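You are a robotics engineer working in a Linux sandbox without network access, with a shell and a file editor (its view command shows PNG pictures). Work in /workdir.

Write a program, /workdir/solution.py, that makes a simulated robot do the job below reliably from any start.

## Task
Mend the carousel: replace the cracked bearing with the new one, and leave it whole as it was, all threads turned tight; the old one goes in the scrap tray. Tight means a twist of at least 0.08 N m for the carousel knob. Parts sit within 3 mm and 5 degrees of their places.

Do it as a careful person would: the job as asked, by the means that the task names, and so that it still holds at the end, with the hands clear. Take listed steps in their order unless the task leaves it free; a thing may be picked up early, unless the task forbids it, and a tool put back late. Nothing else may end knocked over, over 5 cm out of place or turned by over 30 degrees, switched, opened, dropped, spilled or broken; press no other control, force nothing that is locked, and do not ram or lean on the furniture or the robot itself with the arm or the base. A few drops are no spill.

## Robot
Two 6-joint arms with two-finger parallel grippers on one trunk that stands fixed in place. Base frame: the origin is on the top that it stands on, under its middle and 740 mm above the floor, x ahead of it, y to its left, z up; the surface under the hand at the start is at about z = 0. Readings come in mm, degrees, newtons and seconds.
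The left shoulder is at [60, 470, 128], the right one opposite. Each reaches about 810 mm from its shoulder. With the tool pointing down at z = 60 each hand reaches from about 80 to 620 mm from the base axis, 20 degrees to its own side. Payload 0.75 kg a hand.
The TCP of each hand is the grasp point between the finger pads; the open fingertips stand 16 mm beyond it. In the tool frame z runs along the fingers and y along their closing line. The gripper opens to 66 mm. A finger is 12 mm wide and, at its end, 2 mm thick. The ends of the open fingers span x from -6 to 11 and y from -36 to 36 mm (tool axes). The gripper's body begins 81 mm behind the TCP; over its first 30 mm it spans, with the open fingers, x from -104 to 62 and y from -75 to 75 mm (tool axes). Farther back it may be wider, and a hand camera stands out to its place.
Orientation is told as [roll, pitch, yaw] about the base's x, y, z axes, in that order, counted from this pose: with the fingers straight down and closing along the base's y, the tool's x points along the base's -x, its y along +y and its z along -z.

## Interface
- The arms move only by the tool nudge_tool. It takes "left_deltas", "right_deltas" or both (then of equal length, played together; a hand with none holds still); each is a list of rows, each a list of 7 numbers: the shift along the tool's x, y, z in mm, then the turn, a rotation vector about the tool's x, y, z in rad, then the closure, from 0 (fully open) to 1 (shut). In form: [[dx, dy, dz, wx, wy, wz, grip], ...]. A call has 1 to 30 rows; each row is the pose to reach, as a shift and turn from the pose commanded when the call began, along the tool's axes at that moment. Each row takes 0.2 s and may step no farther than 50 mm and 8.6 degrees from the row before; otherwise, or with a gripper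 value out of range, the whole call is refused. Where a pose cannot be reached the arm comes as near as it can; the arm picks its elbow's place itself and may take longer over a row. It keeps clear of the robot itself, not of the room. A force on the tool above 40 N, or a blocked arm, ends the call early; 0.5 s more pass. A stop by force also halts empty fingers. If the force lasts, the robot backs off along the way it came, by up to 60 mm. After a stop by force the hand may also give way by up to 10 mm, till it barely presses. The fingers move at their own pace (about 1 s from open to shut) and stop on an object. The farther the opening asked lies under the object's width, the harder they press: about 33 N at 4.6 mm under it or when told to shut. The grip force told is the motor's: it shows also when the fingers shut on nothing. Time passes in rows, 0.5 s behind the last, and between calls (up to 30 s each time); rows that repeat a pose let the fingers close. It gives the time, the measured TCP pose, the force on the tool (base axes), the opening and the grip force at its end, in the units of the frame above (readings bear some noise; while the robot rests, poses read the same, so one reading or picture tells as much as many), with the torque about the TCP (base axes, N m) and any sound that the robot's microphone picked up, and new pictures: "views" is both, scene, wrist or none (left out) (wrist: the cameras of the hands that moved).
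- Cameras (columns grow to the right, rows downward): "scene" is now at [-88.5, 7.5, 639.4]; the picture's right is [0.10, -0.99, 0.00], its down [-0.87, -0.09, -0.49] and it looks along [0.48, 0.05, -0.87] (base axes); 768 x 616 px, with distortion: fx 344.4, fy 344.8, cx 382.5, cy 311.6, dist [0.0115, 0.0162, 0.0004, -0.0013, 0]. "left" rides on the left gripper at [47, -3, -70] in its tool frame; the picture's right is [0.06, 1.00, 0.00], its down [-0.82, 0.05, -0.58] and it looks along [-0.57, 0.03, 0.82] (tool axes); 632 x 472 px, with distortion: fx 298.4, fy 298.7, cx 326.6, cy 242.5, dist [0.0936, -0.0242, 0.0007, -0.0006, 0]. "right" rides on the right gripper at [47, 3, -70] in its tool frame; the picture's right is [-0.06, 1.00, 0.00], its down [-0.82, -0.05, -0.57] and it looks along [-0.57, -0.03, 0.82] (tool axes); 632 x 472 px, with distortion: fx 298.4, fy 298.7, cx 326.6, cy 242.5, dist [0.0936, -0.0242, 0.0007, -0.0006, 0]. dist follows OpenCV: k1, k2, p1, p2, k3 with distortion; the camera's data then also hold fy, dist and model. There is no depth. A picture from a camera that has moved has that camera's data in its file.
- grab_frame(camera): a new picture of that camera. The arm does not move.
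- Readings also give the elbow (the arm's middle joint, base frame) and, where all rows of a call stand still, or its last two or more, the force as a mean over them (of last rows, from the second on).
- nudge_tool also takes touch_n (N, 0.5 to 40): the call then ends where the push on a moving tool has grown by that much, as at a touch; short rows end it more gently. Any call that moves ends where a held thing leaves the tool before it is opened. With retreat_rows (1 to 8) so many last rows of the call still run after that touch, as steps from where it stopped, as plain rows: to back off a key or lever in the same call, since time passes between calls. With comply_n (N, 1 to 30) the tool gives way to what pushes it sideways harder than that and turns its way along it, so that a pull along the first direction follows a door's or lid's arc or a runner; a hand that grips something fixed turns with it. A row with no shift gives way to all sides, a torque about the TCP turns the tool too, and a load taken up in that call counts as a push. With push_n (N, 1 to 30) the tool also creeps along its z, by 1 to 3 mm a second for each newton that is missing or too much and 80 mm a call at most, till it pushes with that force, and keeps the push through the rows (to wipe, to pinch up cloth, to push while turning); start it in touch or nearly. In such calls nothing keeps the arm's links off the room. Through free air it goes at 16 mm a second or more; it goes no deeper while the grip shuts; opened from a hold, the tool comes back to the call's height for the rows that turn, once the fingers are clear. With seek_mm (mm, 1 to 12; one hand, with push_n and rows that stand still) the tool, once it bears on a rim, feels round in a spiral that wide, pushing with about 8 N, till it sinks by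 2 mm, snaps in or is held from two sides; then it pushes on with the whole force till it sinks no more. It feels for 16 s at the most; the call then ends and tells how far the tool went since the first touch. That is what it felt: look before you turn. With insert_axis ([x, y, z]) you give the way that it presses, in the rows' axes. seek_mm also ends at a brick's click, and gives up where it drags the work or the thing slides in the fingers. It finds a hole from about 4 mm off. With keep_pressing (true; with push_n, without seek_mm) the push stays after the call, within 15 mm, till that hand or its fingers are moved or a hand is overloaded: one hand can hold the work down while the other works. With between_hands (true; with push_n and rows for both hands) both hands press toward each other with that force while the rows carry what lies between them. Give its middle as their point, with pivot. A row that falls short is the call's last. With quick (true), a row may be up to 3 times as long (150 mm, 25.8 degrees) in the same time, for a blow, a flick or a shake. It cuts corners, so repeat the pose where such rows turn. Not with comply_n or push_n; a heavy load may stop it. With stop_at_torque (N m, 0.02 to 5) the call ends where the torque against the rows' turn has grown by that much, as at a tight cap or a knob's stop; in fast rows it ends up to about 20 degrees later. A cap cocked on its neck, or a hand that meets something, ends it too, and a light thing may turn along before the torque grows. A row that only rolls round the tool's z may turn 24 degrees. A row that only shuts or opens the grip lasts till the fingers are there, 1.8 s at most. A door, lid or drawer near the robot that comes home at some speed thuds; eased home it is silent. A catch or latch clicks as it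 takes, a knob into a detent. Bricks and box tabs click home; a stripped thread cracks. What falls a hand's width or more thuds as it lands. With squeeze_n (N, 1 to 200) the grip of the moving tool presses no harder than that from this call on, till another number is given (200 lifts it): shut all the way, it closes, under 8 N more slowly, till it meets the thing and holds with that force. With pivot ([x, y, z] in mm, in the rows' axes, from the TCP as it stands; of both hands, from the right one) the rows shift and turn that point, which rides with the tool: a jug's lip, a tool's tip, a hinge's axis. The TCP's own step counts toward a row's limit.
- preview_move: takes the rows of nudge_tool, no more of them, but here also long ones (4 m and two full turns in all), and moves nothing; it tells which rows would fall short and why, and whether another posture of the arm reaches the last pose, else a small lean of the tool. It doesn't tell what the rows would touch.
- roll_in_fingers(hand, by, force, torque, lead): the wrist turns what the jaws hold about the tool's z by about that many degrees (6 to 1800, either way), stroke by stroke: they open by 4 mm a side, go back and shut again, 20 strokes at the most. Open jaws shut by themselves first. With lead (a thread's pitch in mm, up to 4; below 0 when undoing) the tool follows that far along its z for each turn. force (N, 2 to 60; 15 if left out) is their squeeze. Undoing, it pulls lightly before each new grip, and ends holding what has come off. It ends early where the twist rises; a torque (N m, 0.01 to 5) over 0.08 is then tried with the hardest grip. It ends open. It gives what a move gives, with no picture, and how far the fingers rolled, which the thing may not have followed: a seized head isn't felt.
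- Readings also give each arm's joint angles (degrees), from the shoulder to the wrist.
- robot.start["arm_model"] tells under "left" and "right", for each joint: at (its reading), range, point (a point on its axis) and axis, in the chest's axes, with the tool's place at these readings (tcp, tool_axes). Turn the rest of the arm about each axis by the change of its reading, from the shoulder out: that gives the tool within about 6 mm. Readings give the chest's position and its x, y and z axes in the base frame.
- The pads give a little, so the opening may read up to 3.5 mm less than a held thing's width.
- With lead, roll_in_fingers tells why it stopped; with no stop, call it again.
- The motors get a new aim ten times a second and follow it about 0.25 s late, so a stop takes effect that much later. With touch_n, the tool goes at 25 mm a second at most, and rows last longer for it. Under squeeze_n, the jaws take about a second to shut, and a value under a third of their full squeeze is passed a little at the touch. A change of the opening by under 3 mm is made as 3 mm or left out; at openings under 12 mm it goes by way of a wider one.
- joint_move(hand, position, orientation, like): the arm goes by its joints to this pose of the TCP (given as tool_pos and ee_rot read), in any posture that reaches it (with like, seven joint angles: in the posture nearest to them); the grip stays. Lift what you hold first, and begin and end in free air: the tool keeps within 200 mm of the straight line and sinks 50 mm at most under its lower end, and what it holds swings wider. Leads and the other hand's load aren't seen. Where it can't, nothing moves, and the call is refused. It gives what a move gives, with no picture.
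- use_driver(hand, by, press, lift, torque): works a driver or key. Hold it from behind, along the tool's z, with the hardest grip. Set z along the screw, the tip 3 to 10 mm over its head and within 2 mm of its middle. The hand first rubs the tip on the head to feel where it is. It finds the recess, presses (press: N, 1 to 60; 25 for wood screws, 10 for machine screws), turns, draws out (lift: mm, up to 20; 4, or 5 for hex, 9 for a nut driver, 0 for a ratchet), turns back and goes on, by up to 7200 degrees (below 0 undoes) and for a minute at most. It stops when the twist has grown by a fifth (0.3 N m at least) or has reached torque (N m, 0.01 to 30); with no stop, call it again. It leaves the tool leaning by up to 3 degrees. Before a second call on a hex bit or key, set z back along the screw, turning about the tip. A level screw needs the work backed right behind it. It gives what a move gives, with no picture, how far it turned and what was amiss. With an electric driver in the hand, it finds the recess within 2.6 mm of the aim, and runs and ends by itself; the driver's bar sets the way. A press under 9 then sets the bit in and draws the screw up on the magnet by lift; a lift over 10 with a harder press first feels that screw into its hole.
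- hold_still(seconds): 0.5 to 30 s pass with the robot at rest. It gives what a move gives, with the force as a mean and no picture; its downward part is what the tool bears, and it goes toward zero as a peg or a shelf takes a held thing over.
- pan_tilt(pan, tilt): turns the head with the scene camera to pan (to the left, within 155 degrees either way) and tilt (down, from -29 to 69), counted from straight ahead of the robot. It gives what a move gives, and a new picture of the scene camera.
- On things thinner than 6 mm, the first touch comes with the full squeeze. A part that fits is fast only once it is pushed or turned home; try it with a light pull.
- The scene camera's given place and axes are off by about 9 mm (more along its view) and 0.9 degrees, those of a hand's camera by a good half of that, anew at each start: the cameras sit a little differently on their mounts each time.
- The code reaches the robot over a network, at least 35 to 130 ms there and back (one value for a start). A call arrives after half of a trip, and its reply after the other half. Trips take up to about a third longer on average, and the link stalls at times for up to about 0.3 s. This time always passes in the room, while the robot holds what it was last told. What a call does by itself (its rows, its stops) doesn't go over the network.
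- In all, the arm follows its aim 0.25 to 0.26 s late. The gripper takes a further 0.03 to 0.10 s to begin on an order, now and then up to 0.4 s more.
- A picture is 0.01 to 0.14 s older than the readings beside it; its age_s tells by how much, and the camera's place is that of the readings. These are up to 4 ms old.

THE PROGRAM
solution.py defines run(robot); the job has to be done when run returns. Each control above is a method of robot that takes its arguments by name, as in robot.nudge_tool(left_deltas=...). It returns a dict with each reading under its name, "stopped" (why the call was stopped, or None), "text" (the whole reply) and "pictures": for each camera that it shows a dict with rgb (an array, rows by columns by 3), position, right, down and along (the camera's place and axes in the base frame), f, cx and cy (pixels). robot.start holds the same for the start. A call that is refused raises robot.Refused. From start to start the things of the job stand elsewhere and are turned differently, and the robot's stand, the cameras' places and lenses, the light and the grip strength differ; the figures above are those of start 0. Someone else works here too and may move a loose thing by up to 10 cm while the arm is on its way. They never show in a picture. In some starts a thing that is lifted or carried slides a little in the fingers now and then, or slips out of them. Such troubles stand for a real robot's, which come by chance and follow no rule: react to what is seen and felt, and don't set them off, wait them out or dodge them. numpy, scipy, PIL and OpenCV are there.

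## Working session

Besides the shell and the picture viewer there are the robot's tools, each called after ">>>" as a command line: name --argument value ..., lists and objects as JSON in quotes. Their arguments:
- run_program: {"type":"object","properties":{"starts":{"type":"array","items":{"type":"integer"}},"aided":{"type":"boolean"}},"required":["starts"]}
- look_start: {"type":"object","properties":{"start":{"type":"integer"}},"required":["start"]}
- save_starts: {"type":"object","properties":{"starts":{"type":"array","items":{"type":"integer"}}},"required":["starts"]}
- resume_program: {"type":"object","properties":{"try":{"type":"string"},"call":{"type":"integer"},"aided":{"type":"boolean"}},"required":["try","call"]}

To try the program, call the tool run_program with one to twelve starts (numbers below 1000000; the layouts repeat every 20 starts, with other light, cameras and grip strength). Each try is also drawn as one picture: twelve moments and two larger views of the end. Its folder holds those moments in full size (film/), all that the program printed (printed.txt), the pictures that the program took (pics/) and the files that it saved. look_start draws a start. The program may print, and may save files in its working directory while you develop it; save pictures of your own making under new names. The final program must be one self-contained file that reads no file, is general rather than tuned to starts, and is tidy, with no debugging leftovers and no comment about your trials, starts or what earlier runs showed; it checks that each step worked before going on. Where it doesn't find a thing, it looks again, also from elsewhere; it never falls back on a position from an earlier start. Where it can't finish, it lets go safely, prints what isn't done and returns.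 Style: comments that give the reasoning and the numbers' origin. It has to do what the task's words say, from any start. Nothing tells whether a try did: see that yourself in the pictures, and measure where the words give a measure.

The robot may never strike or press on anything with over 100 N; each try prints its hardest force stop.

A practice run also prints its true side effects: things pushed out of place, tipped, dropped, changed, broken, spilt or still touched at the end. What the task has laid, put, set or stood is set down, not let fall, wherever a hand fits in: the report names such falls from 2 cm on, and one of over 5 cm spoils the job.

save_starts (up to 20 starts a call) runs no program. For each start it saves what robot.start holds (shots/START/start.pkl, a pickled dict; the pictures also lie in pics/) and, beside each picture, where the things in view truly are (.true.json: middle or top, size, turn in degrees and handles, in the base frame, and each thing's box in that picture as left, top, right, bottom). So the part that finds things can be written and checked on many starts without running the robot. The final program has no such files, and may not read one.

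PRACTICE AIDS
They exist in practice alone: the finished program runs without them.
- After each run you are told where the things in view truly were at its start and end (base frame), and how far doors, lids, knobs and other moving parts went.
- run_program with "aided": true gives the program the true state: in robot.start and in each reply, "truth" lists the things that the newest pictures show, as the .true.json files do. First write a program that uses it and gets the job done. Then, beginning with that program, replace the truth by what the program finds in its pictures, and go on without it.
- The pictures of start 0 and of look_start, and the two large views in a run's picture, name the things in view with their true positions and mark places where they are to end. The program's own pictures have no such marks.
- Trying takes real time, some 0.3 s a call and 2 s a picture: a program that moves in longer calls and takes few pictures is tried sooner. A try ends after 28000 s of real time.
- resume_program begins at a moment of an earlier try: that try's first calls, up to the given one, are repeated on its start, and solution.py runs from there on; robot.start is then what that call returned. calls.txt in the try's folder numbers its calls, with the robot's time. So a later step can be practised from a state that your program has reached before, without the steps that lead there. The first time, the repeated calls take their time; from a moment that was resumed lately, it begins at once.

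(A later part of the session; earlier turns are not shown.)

```bash
cd /workdir && cat final/b_shapes.py final/c_view.py final/e_table.py
```

```text
# ---------------------------------------------------------------- the things of the job

class Turned:
    """A round part. Its profile is a list of (radius, height) from the foot out, up and in again.

    rims: the profile's corners that show as a line even within the outline. faint: those that never do.
    """

    def __init__(self, profile, rims=(), faint=()):
        self.profile, self.rims, self.faint = np.array(profile, float), rims, faint
        self.radius, self.height = self.profile.max(0)
        d = unit(np.diff(self.profile, axis=0))
        self.normals = np.c_[d[:, 1], -d[:, 0]]

    def contour(self, eye, spacing):
        """Points on the lines that the part shows to an eye, and the lines' directions there."""
        out, toward = max(np.hypot(eye[0], eye[1]), 1e-6), np.arctan2(eye[1], eye[0])
        found = []

        def faces_eye(k, angles):
            r, h = self.profile[k]
            return self.normals[k] @ [out * np.cos(angles) - r, np.full(len(angles), eye[2] - h)] > 0

        for k, normal in enumerate(self.normals):
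            (r0, h0), (r1, h1) = self.profile[k:k + 2]
            before = self.normals[max(k - 1, 0)]
            if k not in self.faint and before[0] * normal[1] - before[1] * normal[0] > 0:
                angles = np.linspace(0, 2 * np.pi, max(16, int(2 * np.pi * r0 / spacing)), endpoint=False)
                below, above = faces_eye(k - 1, angles), faces_eye(k, angles)
                angles = toward + angles[(below | above) if k in self.rims else (below ^ above)]
                u = np.c_[np.cos(angles), np.sin(angles), 0 * angles]
                found.append(np.c_[r0 * u + h0 * UP, np.cross(UP, u)])
            if normal[0] > 0.3:
                graze = (r0 - normal[1] / normal[0] * (eye[2] - h0)) / out
                for side in (-1, 1) if abs(graze) < 0.97 else ():
                    u = heading(toward + side * np.arccos(graze))
                    found.append(line_points(r0 * u + h0 * UP, r1 * u + h1 * UP, spacing))
        return np.vstack(found)

    def hides(self, eye, points):
        """For each point, whether the part stands between it and the eye."""
        reach = np.linalg.norm(points - eye, axis=1)
        ray = (points - eye) / reach[:, None]
        rise = ray[:, 2] + 1e-9
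        a, b, c = (ray[:, :2] ** 2).sum(1), ray[:, :2] @ eye[:2], eye[:2] @ eye[:2]
        hidden = np.zeros(len(points), bool)
        profile = self.profile - [0.05, 0]  # shrunk by a hair, so that the part does not hide its own outline
        for (r0, h0), (r1, h1) in zip(profile, profile[1:]):
            if h0 == h1:
                t = (h0 - eye[2]) / rise
                rr = a * t * t + 2 * b * t + c
                hidden |= (t > 0) & (t < reach - 1.5) & (rr >= min(r0, r1) ** 2) & (rr <= max(r0, r1) ** 2)
                continue
            slope = (r1 - r0) / (h1 - h0)
            g, m = r0 + slope * (eye[2] - h0), slope * rise
            qa, qb = a - m * m + 1e-12, b - g * m
            root = qb * qb - qa * (c - g * g)
            for side in (-1, 1):
                t = (side * np.sqrt(np.maximum(root, 0)) - qb) / qa
                h = eye[2] + t * rise
                hidden |= (root > 0) & (t > 0) & (t < reach - 1.5) & (h >= min(h0, h1)) & (h <= max(h0, h1))
        return hidden


class Edges:
    """A thing that is known by straight edges: (from, to, the side that it shows to, or zeros for all)."""

    def __init__(self, edges):
        self.edges = np.array(edges, float)
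        self.radius = np.linalg.norm(self.edges[:, :2, :2], axis=2).max()
        self.height = self.edges[:, :2, 2].max()

    def contour(self, eye, spacing):
        return np.vstack([line_points(a, b, spacing) for a, b, side in self.edges if side @ (eye - a) >= 0])

    def hides(self, eye, points):
        return np.zeros(len(points), bool)


def line_points(a, b, spacing):
    n = int(norm(b - a) / spacing + 0.5)
    return np.c_[a + np.outer((np.arange(n) + 0.5) / max(n, 1), b - a), np.tile(unit(b - a), (n, 1))]


def ring(radius, height):
    return Turned([(BORE, 0), (radius, 0), (radius, height), (BORE, height), (BORE, 0)], rims=(2, 3))


def tray_shape(length, width, height, corner):
    """The rim and the near foot of an open box, without its rounded corners."""
    edges = []
    for out, far, half in ((X, length, width), (-X, length, width), (Y, width, length), (-Y, width, length)):
        middle, along = out * far / 2, np.cross(UP, out) * (half / 2 - corner)
        edges += [(middle - along + height * UP, middle + along + height * UP, 0 * out),
                  (middle - along, middle + along, out)]
    return Edges(edges)


def fingertips(opening):
    """The outline of both fingers' ends as the hand's camera sees it, in the tool's frame."""
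    corners = np.array([(12.3, 6.2, 0.6), (9.15, 0, 15.6), (-1.35, 0, 15.6), (-4.35, 0, -1.4)]) + Y * opening / 2
    return Edges([(a * [1, side, 1], b * [1, side, 1], 0 * UP) for a, b in zip(corners, corners[1:]) for side in (-1, 1)])


# All sizes in mm, as measured in close pictures of the parts.
BORE = 4.6
BASE = Turned([(0, 0), (74.8, 0), (74.4, 24.3), (73.7, 24.9), (13, 24.9), (13, 32), (4, 32), (4, 147.4), (2.9, 148.4),
               (2.9, 156.8), (1.8, 158), (0, 158)], rims=(5,), faint=(1, 7, 9))
BEARING = ring(17.9, 16)
DISH = Turned([(BORE, 0), (18, 0), (63, 2.95), (66.05, 12), (62.5, 12), (58, 5), (12.6, 4), (12.6, 30), (BORE, 30), (BORE, 0)],
              rims=(2, 3, 4, 7, 8))
SPACER = ring(8.9, 34)
DISC = Turned([(BORE, 0), (56.5, 0.5), (56.5, 3.6), (13, 3.6), (13, 24), (BORE, 24), (BORE, 0)], rims=(1, 2, 4, 5))
COLLAR = ring(13.9, 12)
KNOB = Turned([(3, 0), (7.95, 0), (7.95, 10.2), (13.4, 11.85), (13.4, 21.9), (9.25, 26), (0, 26)])
TRAY = tray_shape(120, 90, 30, corner=9)


class Thing:
    """colour: as Survey tells it. pose: where it stands on the table; None if it is elsewhere or lost."""

    def __init__(self, name, shape, colour):
        self.name, self.shape, self.colour, self.pose = name, shape, np.array(colour), None

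    def stack(self):
        return [(self.shape, 0)]


class Carousel(Thing):
    """parts: what is on its spindle, from the bottom up, each with the height of its foot."""

    def __init__(self, parts, colour):
        super().__init__("carousel", BASE, colour)
        self.parts = {part: part.seat for part in parts}

    def stack(self):
        return [(BASE, 0)] + [(part.shape, height) for part, height in self.parts.items()]


class Part(Thing):
    """seat: the height of its foot on the carousel. It is gripped grip mm above its foot, where the jaws read
    width mm, with the fingers tilted so far that the spindle's top stays short of the gripper's body."""

    def __init__(self, name, shape, colour, seat, grip, width, tilt, squeeze=22):
        super().__init__(name, shape, colour)
        self.seat, self.width, self.squeeze = seat, width, squeeze
        R = TOOL_DOWN @ turn(np.radians(tilt) * Y)
        # Its pose in the tool: near the fingertips' middle; but a part that is to be rolled lies on the tool's own axis.
        self.held = Pose(np.array([3.9 if tilt else 0, 0, 10]) - grip * R[:, 2], R)


# ---------------------------------------------------------------- seeing

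class View:
    """A picture and the pose of its camera (axes: right, down, along)."""

    def __init__(self, picture):
        self.rgb = np.ascontiguousarray(picture["rgb"][:, :, :3])
        axes = nearest_rotation([picture["right"], picture["down"], picture["along"]])
        self.camera = Pose(picture["position"], axes.T)
        self.focal = np.array([picture["f"], picture.get("fy", picture["f"])], float)
        self.centre = np.array([picture["cx"], picture["cy"]], float)
        self.dist = np.array(picture.get("dist", np.zeros(5)), float)
        # The lens blurs light, not grey values: only in linear light does an edge keep its place.
        self.light = cv2.GaussianBlur((self.rgb.astype(np.float32) / 255) ** 2.2, (0, 0), 0.7)
        self.free = np.zeros(self.rgb.shape[:2], np.uint8)  # 1 where the robot is not in the way
        self.free[4:-4, 4:-4] = 1
        self.maps = []

    def project(self, points):
        c = self.camera.into(points)
        x, y = np.moveaxis(np.clip(c[..., :2] / np.maximum(c[..., 2:], 1), -30, 30), -1, 0)
        k1, k2, p1, p2, k3 = self.dist
        r2 = np.minimum(x * x + y * y, 2.5)  # the lens's formula holds only as far as the corners
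        gain = 1 + r2 * (k1 + r2 * (k2 + r2 * k3))
        return self.centre + self.focal * np.stack([x * gain + 2 * p1 * x * y + p2 * (r2 + 2 * x * x),
                                                    y * gain + 2 * p2 * x * y + p1 * (r2 + 2 * y * y)], -1)

    def at_height(self, pixels, z):
        matrix = np.array([[self.focal[0], 0, self.centre[0]], [0, self.focal[1], self.centre[1]], [0, 0, 1]])
        xy = cv2.undistortPoints(np.asarray(pixels, float).reshape(-1, 1, 2), matrix, self.dist).reshape(-1, 2)
        rays = np.c_[xy, np.ones(len(xy))] @ self.camera.R.T
        return self.camera.p + rays * ((z - self.camera.p[2]) / np.minimum(rays[:, 2:], -1e-3))

    def sample(self, image, pixels, how=cv2.INTER_LINEAR):
        return cv2.remap(image, np.ascontiguousarray(pixels, np.float32), None, how, borderMode=cv2.BORDER_REPLICATE)

    def shows(self, points):
        return self.sample(self.free, self.project(points)[:, None], cv2.INTER_NEAREST)[:, 0] > 0

    def block(self, corners, margin):
        """Marks the convex body with these corners as in the way."""
        part = np.linspace(0, 1, 9)[:, None, None, None]
        points = (corners[:, None] * part + corners[None] * (1 - part)).reshape(-1, 3)
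        points = points[self.camera.into(points)[:, 2] > 8]
        if len(points):
            hull = cv2.convexHull(np.round(self.project(points)).astype(np.int32))
            cv2.fillConvexPoly(self.free, hull, 0)
            cv2.polylines(self.free, [hull], True, 0, 2 * margin)

    def edges(self, pixels, normals, reach):
        """The likeliest edge within reach of each pixel along its normal: its offset and its contrast."""
        steps = np.arange(-reach - 1.5, reach + 1.6, 0.5)
        along = np.c_[normals[:, 1], -normals[:, 0]][:, None]
        line = pixels[:, None] + steps[:, None] * normals[:, None]
        light = sum(self.sample(self.light, line + s * along) for s in (-1, 0, 1)) / 3
        slope = np.linalg.norm(light[:, 2:] - light[:, :-2], axis=2)
        left, mid, right = slope[:, :-2], slope[:, 1:-1], slope[:, 2:]
        # Grain grows with the root of the light, so that is what a slope is measured against.
        contrast = 100 * mid / np.sqrt(light[:, 2:-2].mean(2) + 0.01) * ((mid > left) & (mid >= right))
        offset = steps[2:-2] + 0.25 * (left - right) / np.minimum(left - 2 * mid + right, -1e-9)
        best = (np.minimum(contrast, 15) * np.exp(-(steps[2:-2] / reach) ** 2)).argmax(1)
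        rows = np.arange(len(best))
        return np.clip(offset[rows, best], -reach, reach), contrast[rows, best]

    def match(self, pixels, normals, reach):
        """For every shift within reach, the share of an outline that then lies on edges running its way."""
        pad = 250
        if not self.maps:
            grey = cv2.GaussianBlur(np.sqrt(self.light + 0.01), (0, 0), 0.7)
            gx, gy = cv2.Sobel(grey, -1, 1, 0), cv2.Sobel(grey, -1, 0, 1)
            slopes = [np.linalg.norm(gx * np.cos(a) + gy * np.sin(a), axis=2) for a in np.arange(8) * np.pi / 8]
            for k in range(8):
                # Strong edges count no more than clear ones; what is hidden counts a little.
                m = cv2.GaussianBlur(np.clip((slopes[k] - slopes[k - 4]) / 0.15, 0, 1).astype(np.float32), (0, 0), 0.8)
                self.maps.append(np.pad(np.where(self.free > 0, m, 0.25), pad, constant_values=0.25))
        ways = np.round(np.arctan2(normals[:, 1], normals[:, 0]) * 8 / np.pi).astype(int) % 8
        corners, size = np.round(pixels).astype(int) + pad - reach, 2 * reach + 1
        return sum(self.maps[k][y:y + size, x:x + size] for (x, y), k in zip(corners, ways)) / len(ways)


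class Fit:
    """Lays the outline of shapes that share one axis on the edges in a picture.

    stack: (shape, height of its foot). pose: a guess. spread: the covariance of that guess.
    others: (shape, pose) of what may stand in front. The results are pose, quality (the share of the
    outline that lies on edges) and weight (the inverse covariance that the picture alone gives).
    """

    def __init__(self, view, stack, pose, spread, others=()):
        self.view, self.stack, self.pose, self.others = view, stack, pose, list(others)
        self.prior, self.moved = np.linalg.inv(spread), np.zeros(6)
        self.weight, self.quality = np.zeros((6, 6)), 0.0
        self.search(spread)
        for reach in (5, 4, 3, 2, 2):
            self.refine(reach)
        self.spread = np.linalg.inv(self.weight + self.prior)

    def outline(self):
        """The visible points of the outline, about three pixels apart, their pixels and normals."""
        view, eye = self.view, self.view.camera.p
        bodies = [(shape, self.pose.raised(h)) for shape, h in self.stack]
        rows = []
        for shape, pose in bodies:
            contour = shape.contour(pose.into(eye), 3 * norm(pose.raised(shape.height / 2).p - eye) / view.focal[0])
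            rows.append(np.c_[pose.out_of(contour[:, :3]), contour[:, 3:] @ pose.R.T])
        rows = np.vstack(rows)
        rows = rows[view.shows(rows[:, :3])]
        for shape, pose in bodies + self.others:
            rows = rows[~shape.hides(pose.into(eye), pose.into(rows[:, :3]))]
        pixels = view.project(rows[:, :3])
        along = unit(view.project(rows[:, :3] + 0.1 * rows[:, 3:]) - pixels)
        return rows[:, :3], pixels, np.c_[-along[:, 1], along[:, 0]]

    def slopes(self, points):
        """How the points' pixels change with a shift and with a turn about the foot."""
        pixels = self.view.project(points)
        shift = np.stack([self.view.project(points + 0.01 * e) - pixels for e in np.eye(3)], -1) / 0.01
        return np.concatenate([shift, np.cross((points - self.pose.p)[:, None], shift)], -1)

    def move(self, change):
        self.pose = self.pose.moved(change)
        self.moved += change

    def search(self, spread):
        """Tries all likely shifts and sizes of the outline in the picture, and moves to the best."""
        points, pixels, normals = self.outline()
        if len(points) < 15:
            return
        slopes = self.slopes(points)
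        scatter = slopes.mean(0) @ spread @ slopes.mean(0).T + 4 * np.eye(2)
        reach = int(min(3 * np.sqrt(scatter.diagonal().max()), 120))
        shifts = np.stack(np.meshgrid(*[np.arange(-reach, reach + 1)] * 2), -1)
        unlikely = np.einsum("ijk,kl,ijl->ij", shifts, np.linalg.inv(scatter), shifts)
        sight, arms = points.mean(0) - self.view.camera.p, pixels - pixels.mean(0)
        size = min(np.sqrt(sight @ spread[:3, :3] @ sight) / (sight @ sight), 0.12)
        best = (-np.inf, 0 * arms)
        for s in np.linspace(-2, 2, 2 * min(int(size * np.linalg.norm(arms, axis=1).mean()), 6) + 3):
            score = self.view.match(pixels + arms * s * size, normals, reach) - 0.01 * (unlikely + s * s)
            if score.max() > best[0]:
                best = (score.max(), arms * s * size + shifts.reshape(-1, 2)[score.argmax()])
        J = slopes.reshape(-1, 6)
        self.move(np.linalg.solve(J.T @ J / len(points) + self.prior, J.T @ best[1].ravel() / len(points)))

    def refine(self, reach):
        points, pixels, normals = self.outline()
        self.quality = 0.0
        if len(points) < 15:
            return
        offset, contrast = self.view.edges(pixels, normals, reach)
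        J = np.einsum("ni,nij->nj", normals, self.slopes(points))
        change = np.zeros(6)
        for _ in range(5):
            # Neighbouring points err alike, so each counts as if it were off by a whole pixel.
            trust = np.clip((contrast - 1) / 5, 0, 1) / (1 + ((offset - J @ change) / (0.3 * reach)) ** 2) ** 2
            self.weight = J.T @ (J * trust[:, None])
            change = np.linalg.solve(self.weight + self.prior, J.T @ (trust * offset) - self.prior @ self.moved)
        self.move(change)
        self.quality = float(np.mean((abs(offset - J @ change) < 0.8) & (contrast > 2.5)))


def best_fit(view, stack, guess, spread, others=()):
    """A fit tries shifts and sizes, but only small leans: if it ends poorly, it starts again from leaning guesses."""
    best = Fit(view, stack, guess, spread, others)
    middle = Pose(guess.raised(stack[-1][1] / 2 + stack[-1][0].height / 2).p)
    variances, axes = np.linalg.eigh(spread[3:, 3:])
    for lean in (sign * 1.3 * np.sqrt(v) * axis for v, axis in zip(variances, axes.T) for sign in (-1, 1)):
        if best.quality < 0.7 and norm(np.cross(lean, guess.axis)) > np.radians(1.5):
            leaning = middle.moved(np.r_[0, 0, 0, lean]) @ middle.inverse() @ guess
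            best = max(best, Fit(view, stack, leaning, spread, others), key=lambda fit: fit.quality)
    return best


# ---------------------------------------------------------------- the table as a whole

CELL = 5.0
GRID = np.stack(np.meshgrid(np.arange(-100, 660, CELL), np.arange(-700, 700, CELL), [0.0], indexing="ij"), -1)[:, :, 0]


class Survey:
    """The table in a picture from high above it.

    tints: redness, blueness and brightness, as logarithms against the table's own colour, which cancels the light.
    """

    def __init__(self, view):
        self.view, self.pixels = view, view.project(GRID)
        light = np.log(view.light + 0.004)
        before_robot = (abs(GRID[..., 0] - 230) < 170) & (abs(GRID[..., 1]) < 330) & (view.sample(view.free, self.pixels) > 0)
        red, green, blue = np.moveaxis(light - np.median(view.sample(light, self.pixels)[before_robot], 0), -1, 0)
        self.tints = np.dstack([red - green, blue - green, green])

    def clearance(self):
        """For each cell of the grid, how far the bare table reaches round it."""
        smooth = cv2.GaussianBlur(self.tints, (0, 0), 1.5)
        # Sun and shade tint the table a little, and softly; things do so strongly, or have sharp edges.
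        change = cv2.morphologyEx(smooth, cv2.MORPH_GRADIENT, np.ones((5, 5)))
        bare = (abs(smooth) < [0.25, 0.35, 1.6]).all(2) & (change < [0.12, 0.14, 0.4]).all(2) & (self.view.free > 0)
        bare = self.view.sample(bare.astype(np.uint8), self.pixels, cv2.INTER_NEAREST)
        bare = cv2.morphologyEx(bare, cv2.MORPH_OPEN, np.ones((7, 7)))
        return CELL * cv2.distanceTransform(np.pad(bare, 1), cv2.DIST_L2, 5)[1:-1, 1:-1]

    def patches(self, thing, height):
        """Places where a patch of this thing's colour and size shows at this height, the likeliest first."""
        scatter = [0.12, 0.13, 0.45] + 0.2 * abs(thing.colour)
        likeness = np.exp(-0.5 * (((self.tints - thing.colour) / scatter) ** 2).sum(2)).astype(np.float32) * self.view.free
        above = self.view.sample(cv2.GaussianBlur(likeness, (0, 0), 1), self.view.project(GRID + height * UP))
        size = 0.6 * thing.shape.radius / CELL
        score = cv2.GaussianBlur(above, (0, 0), size) - cv2.GaussianBlur(above, (0, 0), 2.5 * size)
        peaks = np.argwhere((score == cv2.dilate(score, np.ones((9, 9)))) & (score > 0.05))
        return [GRID[i, j] for i, j in sorted(peaks, key=lambda p: -score[p[0], p[1]])[:6]]

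    def find(self, thing, others=()):
        """The best fit of a thing among the patches of its colour, or None. others: the things whose places are known."""
        stack = thing.stack()
        yaws = np.arange(0, np.pi, np.pi / 12) if thing.shape is TRAY else [0]
        spread = spread_of([thing.shape.radius / 5 + 2] * 2 + [6], [1, 1, 8])
        for place in self.patches(thing, min(0.7 * thing.shape.height, 55)):  # a carousel's colour is that of its dish
            if all(norm(level(place - other.pose.p)) > other.shape.radius for other in others):
                fit = max((Fit(self.view, stack, Pose(place, turn(yaw * UP)), spread) for yaw in yaws), key=lambda f: f.quality)
                if fit.quality > 0.45:
                    return fit
        return None
```

```bash
cd /workdir && cat harness.py; cat exp/none.py; ls exp t runs; cat t/sum.py t/show.py
```

```text
# ======== dev harness ========
import sys as _sys, pickle as _pickle, traceback as _tb, os as _os
_sys.path.insert(0,'/workdir')
import dev as _dev
_print=print; _log=open('dev.txt','w'); _R=[None]; _fits=[]
def P(*a):
    _print(_R[0].n if _R[0] else 0,*a,file=_log); _log.flush()
class Rec:
    def __init__(s,robot,run=None,upto=0,replay=True):
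        s.r=robot; s.old=_dev.load(f'/workdir/runs/{run}/log.pkl')[:upto+1] if run else [('start',{},robot.start)]
        s.log=s.old[:1] if replay else list(s.old); s.start=s.old[0][2]; s.last=s.log[-1][2]; s.Refused=robot.Refused; s.T={}; _R[0]=s
        for s.n,l in enumerate(s.log): s.note(l[2])
    def note(s,o):
        for t in o.get('truth',[]) or []:
            t['n']=s.n; s.T[t['name']]=t
    def __getattr__(s,n):
        f=getattr(s.r,n)
        def g(**k):
            o=s.old[s.n+1][2] if s.n+1<len(s.old) else f(**k); s.log.append((n,k,o)); s.n+=1; s.note(o)
            if 'left_tool_pos' in o: s.last=o
            if o.get('stopped'): P('   [stop]',o['stopped'])
            for ln in o.get('text','').split('\n'):
                if 'sound' in ln.lower() or 'heard' in ln.lower(): P('   [snd]',ln)
            return o
        return g
    def true(s,nm):
        return [(t['centre'],t['yaw'],t['tilt'],t['n']) for k,t in s.T.items() if nm in k and 'centre' in t]
    def save(s,name='log.pkl'):
        out=[]
        for n,k,o in s.log:
            o=dict(o)
            if 'pictures' in o:
                o['pictures']={c:dict(p,rgb=cv2.imencode('.png',p['rgb'][:,:,::-1])[1]) for c,p in o['pictures'].items()}
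            out.append((n,k,o))
        _pickle.dump(out,open(name,'wb'))
def _wrap(cls,name,after=None,before=None):
    if not hasattr(cls,name): return
    f=getattr(cls,name)
    def g(self,*a,**k):
        b=before(self,*a,**k) if before else None
        r=f(self,*a,**k)
        if after: after(self,r,b,*a,**k)
        return r
    setattr(cls,name,g)
def _lean(ax): return np.degrees(ax[:2])
def _fit_done(f,r,b,view,stack,pose,spread,others=()):
    f.guess=pose; _fits.append(f); del _fits[:-12]
_wrap(Fit,'__init__',_fit_done)
def _keep(f,tag):
    _os.makedirs('fits',exist_ok=True)
    cv2.imwrite(f'fits/{_R[0].n:04d}_{tag}.jpg',_dev.label(_dev.overlay(f.view,[f],2,flip=f.view.rgb.shape[1]<700),f'{_R[0].n} {tag} q={f.quality:.2f}'),[1,85])
def _tr(nm): return _R[0].true('base' if nm=='carousel' else nm)
def _F(a): return np.array(_R[0].last[a.hand+'_ft_force'])
_sight=Job.sight
def sight(self,arm,thing,*a,**k):
    try: return _sight(self,arm,thing,*a,**k)
    finally:
        f=_fits[-1]; P('  sight',arm.hand[0],thing.name,f'q={f.quality:.2f}',f.pose.p,'d',f.pose.p-f.guess.p,'lean',_lean(f.pose.axis),_tr(thing.name)); _keep(f,thing.name.split()[-1])
Job.sight=sight
_hold=Job.check_hold
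def check_hold(self,arm,*a,**k):
    del _fits[:]; part,held=arm.load
    try: return _hold(self,arm,*a,**k)
    finally:
        P('  hold',part.name,'w',arm.opening,'q',np.round([f.quality for f in _fits],2),'in',held.p-part.held.p,'d',arm.load[1].p-held.p,round(float(np.degrees(held.way_to_axis(arm.load[1])[4])),1),'at',(arm.tool@arm.load[1]).p,_tr(part.name))
        if _fits: _keep(max(_fits,key=lambda f:f.quality),'hold')
Job.check_hold=check_hold
_wrap(Job,'height_of',lambda j,r,b,part,view:(P('  height',part.name,r and round(r,1),f'q={_fits[-1].quality:.2f}'),_keep(_fits[-1],'height')))
_wrap(Survey,'find',lambda s,r,b,thing,*x:(P('  find',thing.name,r and (round(r.quality,2),r.pose.p,r.pose.axis),_tr(thing.name)),r and _keep(r,'find')))
def _settled(a,r,n,end,held=TCP,within=0): 
    m=(a.tool@held).way_to_axis(a.forward(end)@held); P('  settle',_R[0].n-n,m[:3],np.degrees(m[3:]),'q',np.round(np.degrees(a.read)))
_wrap(Arm,'settle',_settled,lambda *a,**k:_R[0].n)
_wrap(Arm,'lower',lambda a,r,b,target,held,*x,**k:P('  lower',r and round(r,1),'rel',target.into((a.tool@held).p),'at',(a.tool@held).p,'aim',(a.forward(a.aim)@held).p,'F',_F(a)))
_wrap(Arm,'roll_to',lambda a,r,b,d,*x,**k:P('  roll',round(d),r,'w',a.opening,a.tool.p,'twist',round(a.twist,2),'F',_F(a),_tr('knob')))
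_wrap(Job,'comes_off',lambda j,r,z,a,*x:P('  comes_off',r,round(a.tool.p[2]-z,1)),lambda j,a,*x:a.tool.p[2])
_wrap(Job,'lift',lambda j,r,b,a,pose,h:P('  lift',(a.tool@a.load[1]).p-pose.raised(h).p,'F',_F(a)))
_wrap(Job,'break_loose',lambda j,r,n,a:P('  loose at',2+2*(_R[0].n-n-1)),lambda *a:_R[0].n)
_wrap(Calibration,'add',lambda c,r,b,eye,view,fit:(P('  cal',getattr(eye,'hand','head'),f'q={fit.quality:.2f}',r.p,'cost',round(c.result.cost,1),np.degrees(eye.offsets) if hasattr(eye,'offsets') else eye.errors,_tr('carousel')),_keep(fit,'cal')))
class _Pk(_pickle.Pickler):
    def persistent_id(s,o): return 'robot' if isinstance(o,Rec) else next((k for k in ('BASE','BEARING','DISH','SPACER','DISC','COLLAR','KNOB','TRAY') if o is globals()[k]),None)
    def reducer_override(s,o):
        if type(o).__name__ in ('Job','Arm','Head','Pose','Thing','Part','Carousel'): return _dev.make,(type(o).__name__,),o.__dict__
        return NotImplemented
class _Up(_pickle.Unpickler):
    def persistent_load(s,k): return _R[0] if k=='robot' else globals()[k]
def snap(j):
    _os.makedirs('snap',exist_ok=True); _Pk(open(f'snap/{_R[0].n}.pkl','wb')).dump(j)
def resume(robot,run,n):
    r=Rec(robot,run,n,False); _dev.G=globals(); return r,_Up(open(f'/workdir/runs/{run}/snap/{n}.pkl','rb')).load()
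for _n in ('lay_aside','put_on','tighten','clear_hands','hold_down','inspect'): _wrap(Job,_n,None,lambda j,*a,**k:snap(j))
_wrap(Arm,'go',lambda a,r,b,end,step=0,free=True:None if free else P('      go',a.forward(a.aim).p,'lag',a.tool.p-a.forward(a.aim).p,'F',_F(a)))
def brief(a):
    o=_R[0].last; h=a.hand; return f"tool {a.tool.p} aim {a.forward(a.aim).p} r {o[h+'_ee_rot']} F {o[h+'_ft_force']} T {o[h+'_ft_torque']} w {a.opening}"
for _n in ('pull_off','pick_up','set_down','scrap','put_on','start_thread','tighten','clear_hands','put_back','locate','inspect','hold_down','stand_up'):
    _wrap(Job,_n,None,lambda j,*a,_n=_n,**k:P('==',_n,*[x.name for x in a if isinstance(x,Thing)],f"t={_R[0].last['t']:.0f}"))
_wrap(Job,'free_spot',lambda j,r,b,arm,part:P('  spot',part.name,r))
_wrap(Job,'sway_in',lambda j,r,n,a:P('  sway',r,_R[0].n-n),lambda j,a:_R[0].n)
def print(*a): P('!!',*a); _print(*a)
_run=run
def run(robot):
    r=Rec(robot)
    try: _run(r)
    except Exception: P(_tb.format_exc()[-900:])
    finally: r.save()
def go_on(robot,name,n,prep=None):
    """resumes the real run loop from a snapshot"""
    global Job
    r,j=resume(robot,name,n); J=Job
    try:
        if prep: prep(r,j)
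        class _J:
            def __new__(c,robot): return j
        ch,ts=j.clear_hands,j.take_stock; first=[1]
        j.clear_hands=lambda:None if first else ch()
        j.take_stock=lambda:(first.pop(),j.__dict__.pop('clear_hands'),j.__dict__.pop('take_stock')) if first else ts()
        _run.__globals__['Job']=_J; _Pk.job=J; _run(r)
    except Exception: P(_tb.format_exc()[-900:])
    finally: r.save()

exp:
e1.py
e10.py
e11.py
e12.py
e13.py
e14.py
e15.py
e2.py
e3.py
e4.py
e5.py
e6.py
e7.py
e8.py
e9.py
lib.py
none.py

runs:
002_start7
003_start10
004_start10
005_start10
006_start10
007_start10
008_start10
008_start7
009_start10
010_start20
010_start21
010_start22
010_start23
010_start24
010_start25
010_start26
010_start27
010_start28
010_start29
011_start10
012_start10
013_start10
014_start10
015_start10
015_start20
015_start23
015_start25
016_start10
016_start20
016_start23
016_start25
017_start23
018_start23
019_start23
020_start23
021_start23
022_start10
022_start31
022_start32
022_start33
023_start10
024_start31
024_start32
024_start33
024_start34
024_start35
024_start36
024_start37
024_start38

t:
a.py
cal.py
col.py
col2.py
fing.py
pics.py
scenes.py
show.py
spots.py
stiff.py
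sum.py
track.py
import sys,glob,re,numpy as np
for d in sorted(glob.glob(f'runs/{sys.argv[1]}*')):
    L=open(d+'/dev.txt').read().split('\n'); g=lambda pat:[float(m.group(1)) for l in L for m in [re.search(pat,l)] if m]
    cal=g(r' cal .*q=([\d.]+)'); si=g(r' sight .*q=([\d.]+)'); h=g(r' height .*q=([\d.]+)'); ho=[max(map(float,m.group(1).split())) for l in L for m in [re.search(r' hold .* q \[([\d. ]+)\]',l)] if m]
    tw=g(r' roll .*twist ([-\d.]+)')
    print(d[5:],'calls',L[-2].split()[0],'min q cal',min(cal,default=0),'sight',sorted(si)[:2],'height',sorted(h)[:2],'hold',sorted(ho)[:2],'loose',g(r'loose at (\d+)'),'sways',sum(' sway ' in l for l in L),'twist',tw[-3:])
    for l in L:
        if ('!!' in l and 'is mended' not in l) or ('[stop]' in l and 'torque grew' not in l) or '[snd]' in l or 'Error' in l or 'sway False' in l: print('     ',l[:170])
from dev import *
run,a,b=sys.argv[1],int(sys.argv[2]),int(sys.argv[3]); full=len(sys.argv)>4
L=pickle.load(open(f'runs/{run}/log.pkl','rb'))
for i in range(a,min(b+1,len(L))):
    n,k,o=L[i]; h='left' if 'left_deltas' in k or k.get('hand')=='left' else 'right'
    if h+'_tool_pos' not in o: print(i,n,k); continue
    rows=k.get(h+'_deltas',[])
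    print(i,n,h[0],len(rows),np.round(rows[-1],2) if rows else '',{x:y for x,y in k.items() if 'deltas' not in x},'t',o['t'],o[h+'_tool_pos'],o[h+'_ee_rot'],'F',o[h+'_ft_force'],'T',o[h+'_ft_torque'],'w',o[h+'_gripper_width'],'q',o[h+'_joint angles'],o['stopped'] or '')
    if full: print(o['text'][:900]); print(np.round(rows,3))
    if 'truth' in o and o.get('pictures'): print('      ',[(t['name'].split()[-1],t['centre'],t['tilt']) for t in o['truth'] if 'centre' in t and ('bearing' in t['name'] or 'base' in t['name'])])
```

```bash
cd /workdir && grep -n "" runs/024_start31/dev.txt | awk -F: '$2+0>=640 && $2+0<=780' | cut -c1-220 | head -170
```

```text
418:641       go [108.52 122.31  40.05] lag [-0.04  0.39 -2.9 ] F [ 0.3  0.6 -3.1]
419:641   lift [-0.09  0.66 -2.91] F [ 0.3  0.6 -3.1]
420:642   hold carousel knob w 25.8 q [0.85 0.9 ] in [-1.19  0.   -1.9 ] d [ 0.02  0.31 -0.29] -0.3 at [109.19 121.83  18.53] [([108.0, 122.0, 30.0], -6.0, 1, 642)]
421:645 == start_thread t=1154
422:646   roll -150 False w 25.8 [251.06  53.   187.51] twist -0.01 F [ 2.5 -5.   0.4] [([249.0, 53.0, 181.0], 140.0, 1, 646)]
423:647   hold carousel knob w 25.8 q [0.81 0.8 ] in [-1.16  0.31 -2.19] d [ 0.13  0.07 -0.18] -0.0 at [250.59  54.44 169.02] [([249.0, 53.0, 181.0], 141.0, 1, 647)]
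424:653   settle 6 [-0.19 -0.84  0.92] [-0.2   0.35  0.  ] q [ 65.  20.  71.   1.  89. 147.]
425:654       go [253.43  52.11 176.58] lag [0.2  0.89 0.28] F [ 0.9 -3.3  2.2]
426:655       go [253.42  52.11 174.58] lag [-0.09  0.78  1.98] F [-0.4 -3.1  6.4]
427:656       go [253.4   52.12 172.58] lag [-0.28  0.78  3.79] F [-1.2 -1.9  8.7]
428:656   lower 157.1 rel [ -0.2    0.77 157.08] at [252.79  53.81 157.73] aim [252.96  53.05 153.95] F [-1.2 -1.9  8.7]
429:657       go [263.41  57.21 170.63] lag [-10.39  -4.51   5.74] F [-3.6 -3.5  7.9]
430:658       go [243.29  47.85 170.73] lag [9.13 4.77 3.61] F [4.  1.  4.9]
431:659       go [253.4   52.12 172.58] lag [-0.68  0.59  2.38] F [-3.9  3.5 -3. ]
432:659   sway False 3
433:659 !! Trouble: the carousel knob does not go onto the spindle.
434:659 == clear_hands t=1181
435:661 == put_back t=1183
436:663       go [253.54  52.06 192.28] lag [-0.56  0.02  2.48] F [-1.4  3.7 -0.9]
437:663   lift [-0.53 -0.03  2.48] F [-1.4  3.7 -0.9]
438:663   spot carousel knob [280. 240.   0.]
439:663 == set_down t=1186
440:668   hold carousel knob w 25.8 q [0.73 0.83] in [-1.04  0.37 -2.37] d [-0.34 -0.07  1.47] -0.2 at [278.94 236.29  24.97] [([278.0, 236.0, 39.0], 15.0, 0, 668)]
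441:669   settle 1 [ 1.04  0.   -1.05] [0.09 0.1  0.  ] q [ 46.   6. 124.   0.  52.  -3.]
442:670       go [279.02 240.61  24.11] lag [-0.3  -0.16  0.17] F [-0.5  0.5  1. ]
443:671       go [279.02 240.61  22.11] lag [-0.32  0.54 -0.32] F [-0.1  0.2  1.2]
444:672       go [279.02 240.61  20.11] lag [-0.44  0.55 -1.11] F [-0.8 -0.6  2.2]
445:673       go [279.02 240.61  18.11] lag [-0.44  0.55  0.89] F [-2.3  0.7  7.4]
446:674       go [279.02 240.61  16.11] lag [-0.44  0.55  2.79] F [-3.4  3.1 14. ]
447:674   lower -1.2 rel [-0.45  0.56 -1.21] at [279.55 240.56  -1.21] aim [280. 240.  -4.] F [-3.4  3.1 14. ]
448:678   sight l carousel knob q=0.93 [279.51 241.12  -0.96] d [-0.03  0.56 -0.96] lean [0.03 0.03] [([278.0, 241.0, 13.0], 14.0, 0, 678)]
449:683 == put_on carousel knob t=1223
450:685   sight l carousel q=0.80 [251.24  52.7    0.45] d [-0.6  -0.82 -0.21] lean [0.32 0.14] [([250.0, 52.0, 79.0], -89.0, 0, 685)]
451:688   sight l carousel q=0.77 [251.87  53.53   0.84] d [0.63 0.83 0.4 ] lean [ 0.41 -0.2 ] [([250.0, 52.0, 79.0], -89.0, 0, 688)]
452:688 == pick_up carousel knob t=1233
453:692   sight l carousel knob q=1.00 [280.01 241.88  -1.34] d [ 0.5   0.76 -0.38] lean [0.01 0.  ] [([278.0, 241.0, 13.0], 14.0, 0, 692)]
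454:695   sight l carousel knob q=0.96 [279.75 241.07  -1.56] d [-0.26 -0.81 -0.22] lean [-0. -0.] [([278.0, 241.0, 13.0], 14.0, 0, 695)]
455:697   sight l carousel knob q=0.86 [279.41 240.86  -1.08] d [-0.34 -0.2   0.48] lean [-0.03  0.04] [([278.0, 241.0, 13.0], 14.0, 0, 697)]
456:698   settle 1 [0.25 0.43 0.3 ] [-0.   -0.07  0.  ] q [ 46.   7. 125.   0.  49.  -3.]
457:700       go [278.42 240.44  38.23] lag [-0.33  0.59 -1.99] F [ 0.2  1.  -3.5]
458:700   lift [-0.38  0.65 -1.99] F [ 0.2  1.  -3.5]
459:701   hold carousel knob w 25.8 q [0.82 0.83] in [-0.33  0.   -1.69] d [-0.12  0.18 -0.01] -0.3 at [278.64 240.5   17.24] [([277.0, 240.0, 31.0], 15.0, 0, 701)]
460:704 == start_thread t=1260
461:705   roll -150 False w 25.8 [254.28  52.88 190.94] twist -0.01 F [ 1.3 -2.  -0.2] [([252.0, 52.0, 184.0], 145.0, 1, 705)]
462:706   hold carousel knob w 25.8 q [0.85 0.88] in [-0.45  0.18 -1.71] d [-0.    0.07 -0.23] -0.3 at [253.61  53.97 171.98] [([252.0, 52.0, 185.0], 145.0, 1, 706)]
463:710   settle 4 [-0.06  0.45 -1.04] [ 0.25 -0.23 -0.  ] q [ 65.  20.  71.   1.  89. 146.]
464:711       go [253.38  52.65 177.2 ] lag [-0.04  0.66 -0.36] F [ 2.  -6.1  1.6]
465:712       go [253.36  52.66 175.2 ] lag [-0.03  0.65  1.64] F [ 1.8 -4.2  0.8]
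466:713       go [253.35  52.66 173.2 ] lag [-0.12  0.75  3.55] F [ 1.1 -2.4  4.3]
467:713   lower 156.8 rel [ -0.19   0.64 156.85] at [252.81  53.64 157.69] aim [252.98  53.01 154.14] F [ 1.1 -2.4  4.3]
468:714       go [263.34  57.75 171.26] lag [-10.82  -4.13   3.21] F [-4.3 -2.   5.9]
469:715       go [253.35  52.66 173.2 ] lag [-1.22 -0.27  4.16] F [-2.3  2.3 -2.2]
470:715   sway False 2
471:715 !! Trouble: the carousel knob does not go onto the spindle.
472:715 == clear_hands t=1279
473:717 == put_back t=1280
474:719       go [253.49  52.6  192.9 ] lag [0.1  1.28 3.05] F [-1.8  4.7 -2.3]
475:719   lift [0.13 1.25 3.05] F [-1.8  4.7 -2.3]
476:719   spot carousel knob [120. 190.   0.]
477:719 == set_down t=1283
478:724   hold carousel knob w 25.8 q [0.95 0.97] in [-0.45  0.25 -1.94] d [ 0.01 -0.01  0.13] -0.3 at [117.18 189.26  26.23] [([116.0, 189.0, 39.0], -17.0, 0, 724)]
479:725   settle 1 [ 0.8  -1.17 -0.62] [0.09 0.22 0.  ] q [ 78.   1. 131.   0.  50.  -3.]
480:726       go [119.74 190.11  23.19] lag [-0.9   0.42 -0.45] F [ 0.4 -1.   1.1]
481:727       go [119.74 190.11  21.19] lag [-0.5   0.43 -0.24] F [ 0.2 -0.7  0.3]
482:728       go [119.74 190.11  19.19] lag [-0.51  0.34  0.76] F [-1.8 -0.1  7.7]
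483:729       go [119.74 190.11  17.19] lag [-0.41  0.34  2.66] F [-1.3  3.7 15.6]
484:730       go [119.74 190.11  15.19] lag [-0.32 -0.35  3.37] F [-1.4  4.7 15.6]
485:730   lower -0.6 rel [-0.24 -0.42 -0.63] at [119.76 189.58  -0.63] aim [120. 190.  -4.] F [-1.4  4.7 15.6]
486:734   sight l carousel knob q=0.97 [119.77 190.51  -0.19] d [ 0.02  0.93 -0.19] lean [-0.01  0.01] [([118.0, 190.0, 13.0], -16.0, 0, 734)]
487:739 == put_on carousel knob t=1322
488:741   sight l carousel q=0.80 [251.79  52.86   0.57] d [-0.08 -0.67 -0.27] lean [0.21 0.17] [([250.0, 52.0, 79.0], -89.0, 0, 741)]
489:744   sight l carousel q=0.76 [251.75  53.91   0.45] d [-0.04  1.05 -0.12] lean [ 0.56 -0.31] [([250.0, 52.0, 79.0], -89.0, 0, 744)]
490:744 == pick_up carousel knob t=1332
491:748   sight l carousel knob q=1.00 [120.59 190.47  -0.39] d [ 0.81 -0.04 -0.2 ] lean [0. 0.] [([118.0, 190.0, 13.0], -16.0, 0, 748)]
492:751   sight l carousel knob q=0.99 [119.73 190.64  -0.11] d [-0.85  0.17  0.28] lean [-0.02 -0.01] [([118.0, 190.0, 13.0], -16.0, 0, 751)]
493:753   sight l carousel knob q=0.93 [119.45 190.36   0.53] d [-0.28 -0.29  0.64] lean [-0.04  0.02] [([118.0, 190.0, 13.0], -16.0, 0, 753)]
494:754   settle 1 [-0.63 -0.22 -0.14] [0.16 0.12 0.  ] q [ 78.   1. 131.   0.  48.  -3.]
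495:756       go [118.6  191.56  40.17] lag [-0.47 -0.01 -0.32] F [-1.1  1.1 -3.6]
496:756   lift [-0.56  0.15 -0.34] F [-1.1  1.1 -3.6]
497:757   hold carousel knob w 25.8 q [0.92 0.95] in [-1.41  0.   -1.37] d [0.05 0.21 0.16] -0.5 at [118.54 190.26  20.24] [([117.0, 190.0, 33.0], -16.0, 0, 757)]
498:760 == start_thread t=1359
499:761   roll -150 False w 25.8 [252.87  53.9  188.4 ] twist -0.03 F [ 2.  -5.1  0.5] [([251.0, 54.0, 178.0], 147.0, 1, 761)]
500:762   hold carousel knob w 25.8 q [0.41 0.89] in [-1.36  0.21 -1.21] d [0.33 0.01 3.49] 1.3 at [252.28  55.55 165.16] [([251.0, 54.0, 178.0], 147.0, 1, 762)]
501:766   settle 4 [-0.52 -0.37 -0.32] [ 0.05 -0.15 -0.  ] q [ 65.  21.  68.   1.  92. 147.]
502:767       go [253.63  51.65 181.01] lag [-1.19  0.51 -2.08] F [ 2.  -1.   7.3]
503:768       go [253.61  51.66 179.01] lag [-1.27  0.6  -0.07] F [ 1.1 -1.1  7.5]
504:769       go [253.59  51.67 177.01] lag [-1.25  0.59  1.93] F [ 0.8 -2.   8.9]
505:769   lower 155.2 rel [ -1.26   0.49 155.21] at [251.99  53.57 155.67] aim [253.24  53.09 153.74] F [ 0.8 -2.   8.9]
506:770   roll 150 False w 25.8 [253.14  52.77 177.53] twist 0.08 F [ 1.1 -0.7  2.9] [([250.0, 52.0, 167.0], -151.0, 0, 770)]
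507:772       go [253.42  52.39 181.32] lag [-0.18  0.48 -3.79] F [-1.  -0.1 -9.9]
508:773   comes_off False 0.0
509:776 == tighten t=1388
510:780   sight l carousel q=0.76 [251.92  52.74   0.36] d [ 0.17 -1.17 -0.09] lean [0.13 0.26] [([250.0, 52.0, 79.0], -88.0, 0, 780)]
```

```bash
cd /workdir && grep -h -E "comes_off|height carousel|roll -150" runs/024_start3[14678]/dev.txt runs/023*/dev.txt | cut -c1-140 | awk '/comes_off/{print}' | head -80
```

```text
52   comes_off False 0.1
65   comes_off False -0.0
76   comes_off False -0.0
89   comes_off False -0.0
103   comes_off False -0.0
114   comes_off False -0.0
125   comes_off False -0.0
138   comes_off True 5.2
773   comes_off False 0.0
52   comes_off False 0.0
61   comes_off False 0.0
72   comes_off False -0.0
81   comes_off False 0.0
91   comes_off False -0.0
102   comes_off False 0.0
114   comes_off False 0.1
129   comes_off True 7.8
697   comes_off False 0.0
59   comes_off False 0.1
69   comes_off False -0.0
79   comes_off False 0.1
90   comes_off False 0.0
100   comes_off False 0.0
111   comes_off False 0.1
121   comes_off False 0.0
132   comes_off False 4.2
58   comes_off False -0.0
71   comes_off False -0.0
81   comes_off False -0.0
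92   comes_off False -0.0
102   comes_off False 0.1
111   comes_off False -0.0
122   comes_off False 0.0
133   comes_off False 1.7
146   comes_off True 5.1
702   comes_off False 0.0
54   comes_off False -0.0
64   comes_off False -0.0
74   comes_off False -0.0
89   comes_off False 0.0
100   comes_off False -0.0
110   comes_off False -0.1
125   comes_off False -0.0
137   comes_off True 9.0
627   comes_off False -0.1
55   comes_off False 0.0
64   comes_off False 0.0
75   comes_off False 0.0
84   comes_off False 0.1
93   comes_off False 0.0
104   comes_off False -0.0
115   comes_off False 0.0
127   comes_off True 8.5
606   comes_off False 0.1
```

```bash
cd /workdir && awk '$1+0>=255 && $1+0<=345' runs/024_start37/dev.txt | cut -c1-220 | head -90; ./py t/show.py 024_start37 284 284 f | cut -c1-900
```

```text
255   sight l carousel q=0.90 [194.39 102.36   0.58] d [ 0.64 -0.15  0.14] lean [ 0.04 -0.01] [([199.0, 100.0, 79.0], -91.0, 0, 255)]
258   sight l carousel q=0.85 [193.72 102.37   0.57] d [-0.67  0.01 -0.01] lean [ 0.05 -0.02] [([199.0, 100.0, 79.0], -91.0, 0, 258)]
260   sight l carousel q=0.83 [193.75 102.04   0.69] d [ 0.03 -0.33  0.12] lean [-0.03  0.01] [([199.0, 100.0, 79.0], -91.0, 0, 260)]
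262   settle 2 [0.76 0.37 0.02] [ 0.31 -0.24  0.  ] q [ 69.  -1. 124.   2.  30.  -1.]
264       go [193.02 103.78 202.99] lag [-0.72 -0.62 -4.86] F [ 0.3 -0.4 -4. ]
264   lift [-0.94 -0.21 -4.89] F [ 0.3 -0.4 -4. ]
265   hold ring dish w 25.2 q [0.84 0.84] in [-2.09  0.   -1.69] d [-0.02  0.11  0.14] 0.0 at [192.86 101.67 169.07] [([198.0, 99.0, 183.0], -90.0, 1, 265)]
265 == set_down t=531
269   hold ring dish w 25.2 q [0.87 0.86] in [-2.11  0.11 -1.55] d [ 0.   -0.01  0.  ] -0.0 at [233.05 289.43  27.79] [([239.0, 288.0, 43.0], -66.0, 1, 269)]
270   settle 1 [0.17 1.05 1.46] [ 0.2  -0.15 -0.  ] q [ 46. -21. 155.   3.  19.  -2.]
271       go [228.64 291.31  33.42] lag [-0.09 -1.42 -0.64] F [0.2 0.3 0. ]
272       go [228.64 291.31  31.42] lag [-0.94 -1.24 -0.63] F [ 0.4 -0.4  0.2]
273       go [228.64 291.31  29.42] lag [-0.91 -1.2   0.26] F [0.1 0.2 2.5]
274       go [228.64 291.31  27.42] lag [ 0.03 -2.88  1.93] F [0.4 0.7 4.3]
275       go [228.64 291.31  25.42] lag [ 0.52 -3.29  3.73] F [-3.5  3.7 12.9]
275   lower -0.2 rel [ 0.66 -3.69 -0.24] at [230.66 286.31  -0.24] aim [230. 290.  -4.] F [-3.5  3.7 12.9]
279   sight l ring dish q=0.84 [230.62 286.09  -0.44] d [-0.04 -0.22 -0.44] lean [ 0.13 -0.06] [([236.0, 284.0, 15.0], -65.0, 0, 279)]
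279 == hold_down t=552
282   sight l carousel q=0.85 [194.09 103.11   0.75] d [0.35 1.08 0.06] lean [ 0.12 -0.18] [([199.0, 100.0, 79.0], -91.0, 0, 282)]
284 !! Trouble: the left arm was stopped: out of reach.
284 == clear_hands t=564
294 == hold_down t=580
296   sight l carousel q=0.85 [194.07 103.01   0.91] d [-0.03 -0.1   0.16] lean [ 0.1  -0.16] [([199.0, 100.0, 79.0], -91.0, 0, 296)]
299   settle 1 [ 0.76 -0.28  0.09] [-0.02 -0.45 -0.  ] q [ 69.  -5. 152.   2. -18.  -1.]
300       go [180.06 141.43  47.  ] lag [-0.17 -0.46 -0.94] F [ 0.3 -0.1  1.3]
301       go [180.06 141.43  45.  ] lag [-0.03 -0.48 -1.23] F [-0.2  0.7  2.1]
302       go [180.06 141.44  43.  ] lag [ 0.08 -2.05  0.46] F [-0.5  0.6  4.9]
303       go [180.05 141.45  41.  ] lag [ 0.41 -3.11  2.64] F [-0.8 -0.2  5.4]
303   lower 0.7 rel [ 0.36 -3.31  0.71] at [182.46 132.51  26.61] aim [182.1  135.82  23.91] F [-0.8 -0.2  5.4]
304       go [172.74 159.54  14.73] lag [  7.7  -21.41  28.41] F [ 0.  -0.1 27.8]
304 == pull_off cracked bearing t=600
307   sight r carousel q=0.84 [193.4  101.     0.18] d [-0.67 -2.01 -0.73] lean [0.33 0.05] [([199.0, 100.0, 79.0], -91.0, 0, 307)]
310   sight r carousel q=0.81 [193.76 102.29  -0.7 ] d [ 0.36  1.3  -0.88] lean [-0.17 -0.46] [([199.0, 100.0, 79.0], -91.0, 0, 310)]
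312   sight r carousel q=0.76 [193.76 102.55  -0.48] d [0.   0.25 0.21] lean [-0.03 -0.05] [([199.0, 100.0, 79.0], -91.0, 0, 312)]
313   settle 1 [-0.12  0.41 -0.69] [0.02 0.15 0.  ] q [75. 28. 97.  2. 11. -0.]
315       go [193.41 101.8   62.  ] lag [-0.89 -3.45 -9.33] F [ 0.3  2.4 -8.2]
316       go [193.81 103.49  66.77] lag [ -1.41  -5.09 -14.03] F [ 0.2 -0.7 -9.7]
317       go [194.19 105.14  71.56] lag [ -1.81  -5.9  -17.69] F [-1.6 -4.9 -6.5]
318       go [194.56 106.74  76.37] lag [ -2.11  -7.84 -21.63] F [-1.5 -6.8 -6.4]
319       go [194.92 108.31  81.21] lag [ -2.47  -9.4  -26.16] F [-1.9 -8.7 -7.3]
320       go [195.27 109.83  86.07] lag [ -2.83 -10.96 -29.65] F [-0.9 -9.  -7.7]
321       go [195.61 111.32  90.95] lag [ -3.1  -12.43 -34.12] F [ -2.5 -12.6  -9.4]
322       go [195.94 112.76  95.86] lag [ -3.3  -13.76 -37.72] F [ -2.5 -13.5  -9.4]
323   loose at 18
324       go [192.68  98.12 193.53] lag [ 1.31 -0.72 -5.14] F [-0.6  0.1 -2.5]
324   lift [ 1.16 -0.76 -5.15] F [-0.6  0.1 -2.5]
325   hold cracked bearing w 33.9 q [0.76 0.77] in [ 0.46 -0.    0.51] d [0.41 0.02 0.02] 0.6 at [194.85 101.49 167.57] [([199.0, 99.0, 176.0], -91.0, 1, 325)]
330 == scrap t=650
333   sight r scrap tray q=0.31 [284.33 -96.32  -5.28] d [ 9.73 13.18 -0.64] lean [ 0.08 -0.13] [([280.0, -106.0, 15.0], -90.0, 0, 333)]
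333 !! Trouble: the scrap tray is not where it was.
333 == clear_hands t=656
335 == put_back t=658
336   spot cracked bearing [  50. -210.    0.]
336 == set_down t=659
339   hold cracked bearing w 33.9 q [0.84 0.85] in [0.87 0.02 0.52] d [-0.   -0.03  0.03] 0.0 at [  52.01 -211.5    21.23] [([54.0, -213.0, 27.0], -76.0, 1, 339)]
340   settle 1 [ 0.61 -1.55 -1.54] [-0.35  0.3  -0.  ] q [ 91. -18. 169.   2. -16.  -0.]
341       go [  50.15 -214.31   25.29] lag [-1.88  0.93 -0.58] F [0.2 0.7 2.4]
342       go [  50.15 -214.31   23.29] lag [-1.79  0.92 -0.11] F [-1.1 -0.3  3.2]
343       go [  50.15 -214.31   21.29] lag [-1.63  1.59  1.23] F [-0.1 -0.6  5.8]
344       go [  50.15 -214.31   19.29] lag [-1.83  3.15  3.51] F [ 0.3 -3.2 10.7]
344   lower 1.6 rel [-1.76  3.5   1.58] at [  48.24 -206.5     1.58] aim [  50. -210.   -2.] F [ 0.3 -3.2 10.7]
284 nudge_tool l 9 [122.1    6.3  100.45  -0.02  -0.    -0.01   0.  ] {} t 563.5 [188.4, 138.5, 122.5] [-0.9, -51.3, -67.8] F [-0.4, 0.3, 1.2] T [0.02, 0.02, -0.01] w 66.1 q [68.8, -18.2, 0.0, 146.1, 11.2, 0.9, -10.7] 
t: 563.5
left_tool_pos: [188.4, 138.5, 122.5]
left_ee_rot: [-0.9, -51.3, -67.8]
left_ft_force: [-0.4, 0.3, 1.2]
left_ft_torque: [0.02, 0.02, -0.01]
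left_gripper_width: 66.1
left_grasp_force: 0.1
left_joint angles: [68.8, -18.2, 0.0, 146.1, 11.2, 0.9, -10.7]
left_elbow: [45.9, 504.9, 432.2]
left hand out of reach, approached as far as the arm can: row 5 (row 5: the arm can't take that pose from this posture; short by 10.0 mm and 0.0 degrees)
right_tool_pos: [283.0, -465.7, 304.3]
right_ee_rot: [2.0, -0.6, -0.3]
right_ft_force: [-0.7, 0.0, 0.6]
right_ft_torque: [-0.02, 0.02, -0.01]
right_gripper_width: 66.1
right_grasp_force: 0.2
right_joint angles: [-0.7, -24.2, 0.0, 99.2, 2.1, 104.4, 0.1]
right_elbow: [-9.1, -469.1, 426.1]
left joints allow a turn about the tool's z of: [220.0, -300.0]
chest position: [-0.0, 0.1, 127.9]
chest axes: [[1.0, 0.0, 0.0], [0.0, 1.0, 0.0], [0.0, 0.0, 1.0]]
head
[[  6.58  -0.4    6.36   0.01   0.01  -0.01   0.  ]
 [ 19.61  -3.49  16.95   0.01   0.01  -0.01   0.  ]
 [ 39.05  -2.49  32.8    0.     0.01  -0.01   0.  ]
 [ 61.99  -1.24  51.51  -0.     0.    -0.01   0.  ]
 [ 84.93   4.16  70.22  -0.01   0.    -0.     0.  ]
 [104.45   5.26  86.1   -0.02  -0.    -0.01   0.  ]
 [117.51   6.02  96.72  -0.02  -0.    -0.01   0.  ]
 [122.1    6.3  100.45  -0.02  -0.    -0.01   0.  ]
 [122.1    6.3  100.45  -0.02  -0.    -0.01   0.  ]]
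```

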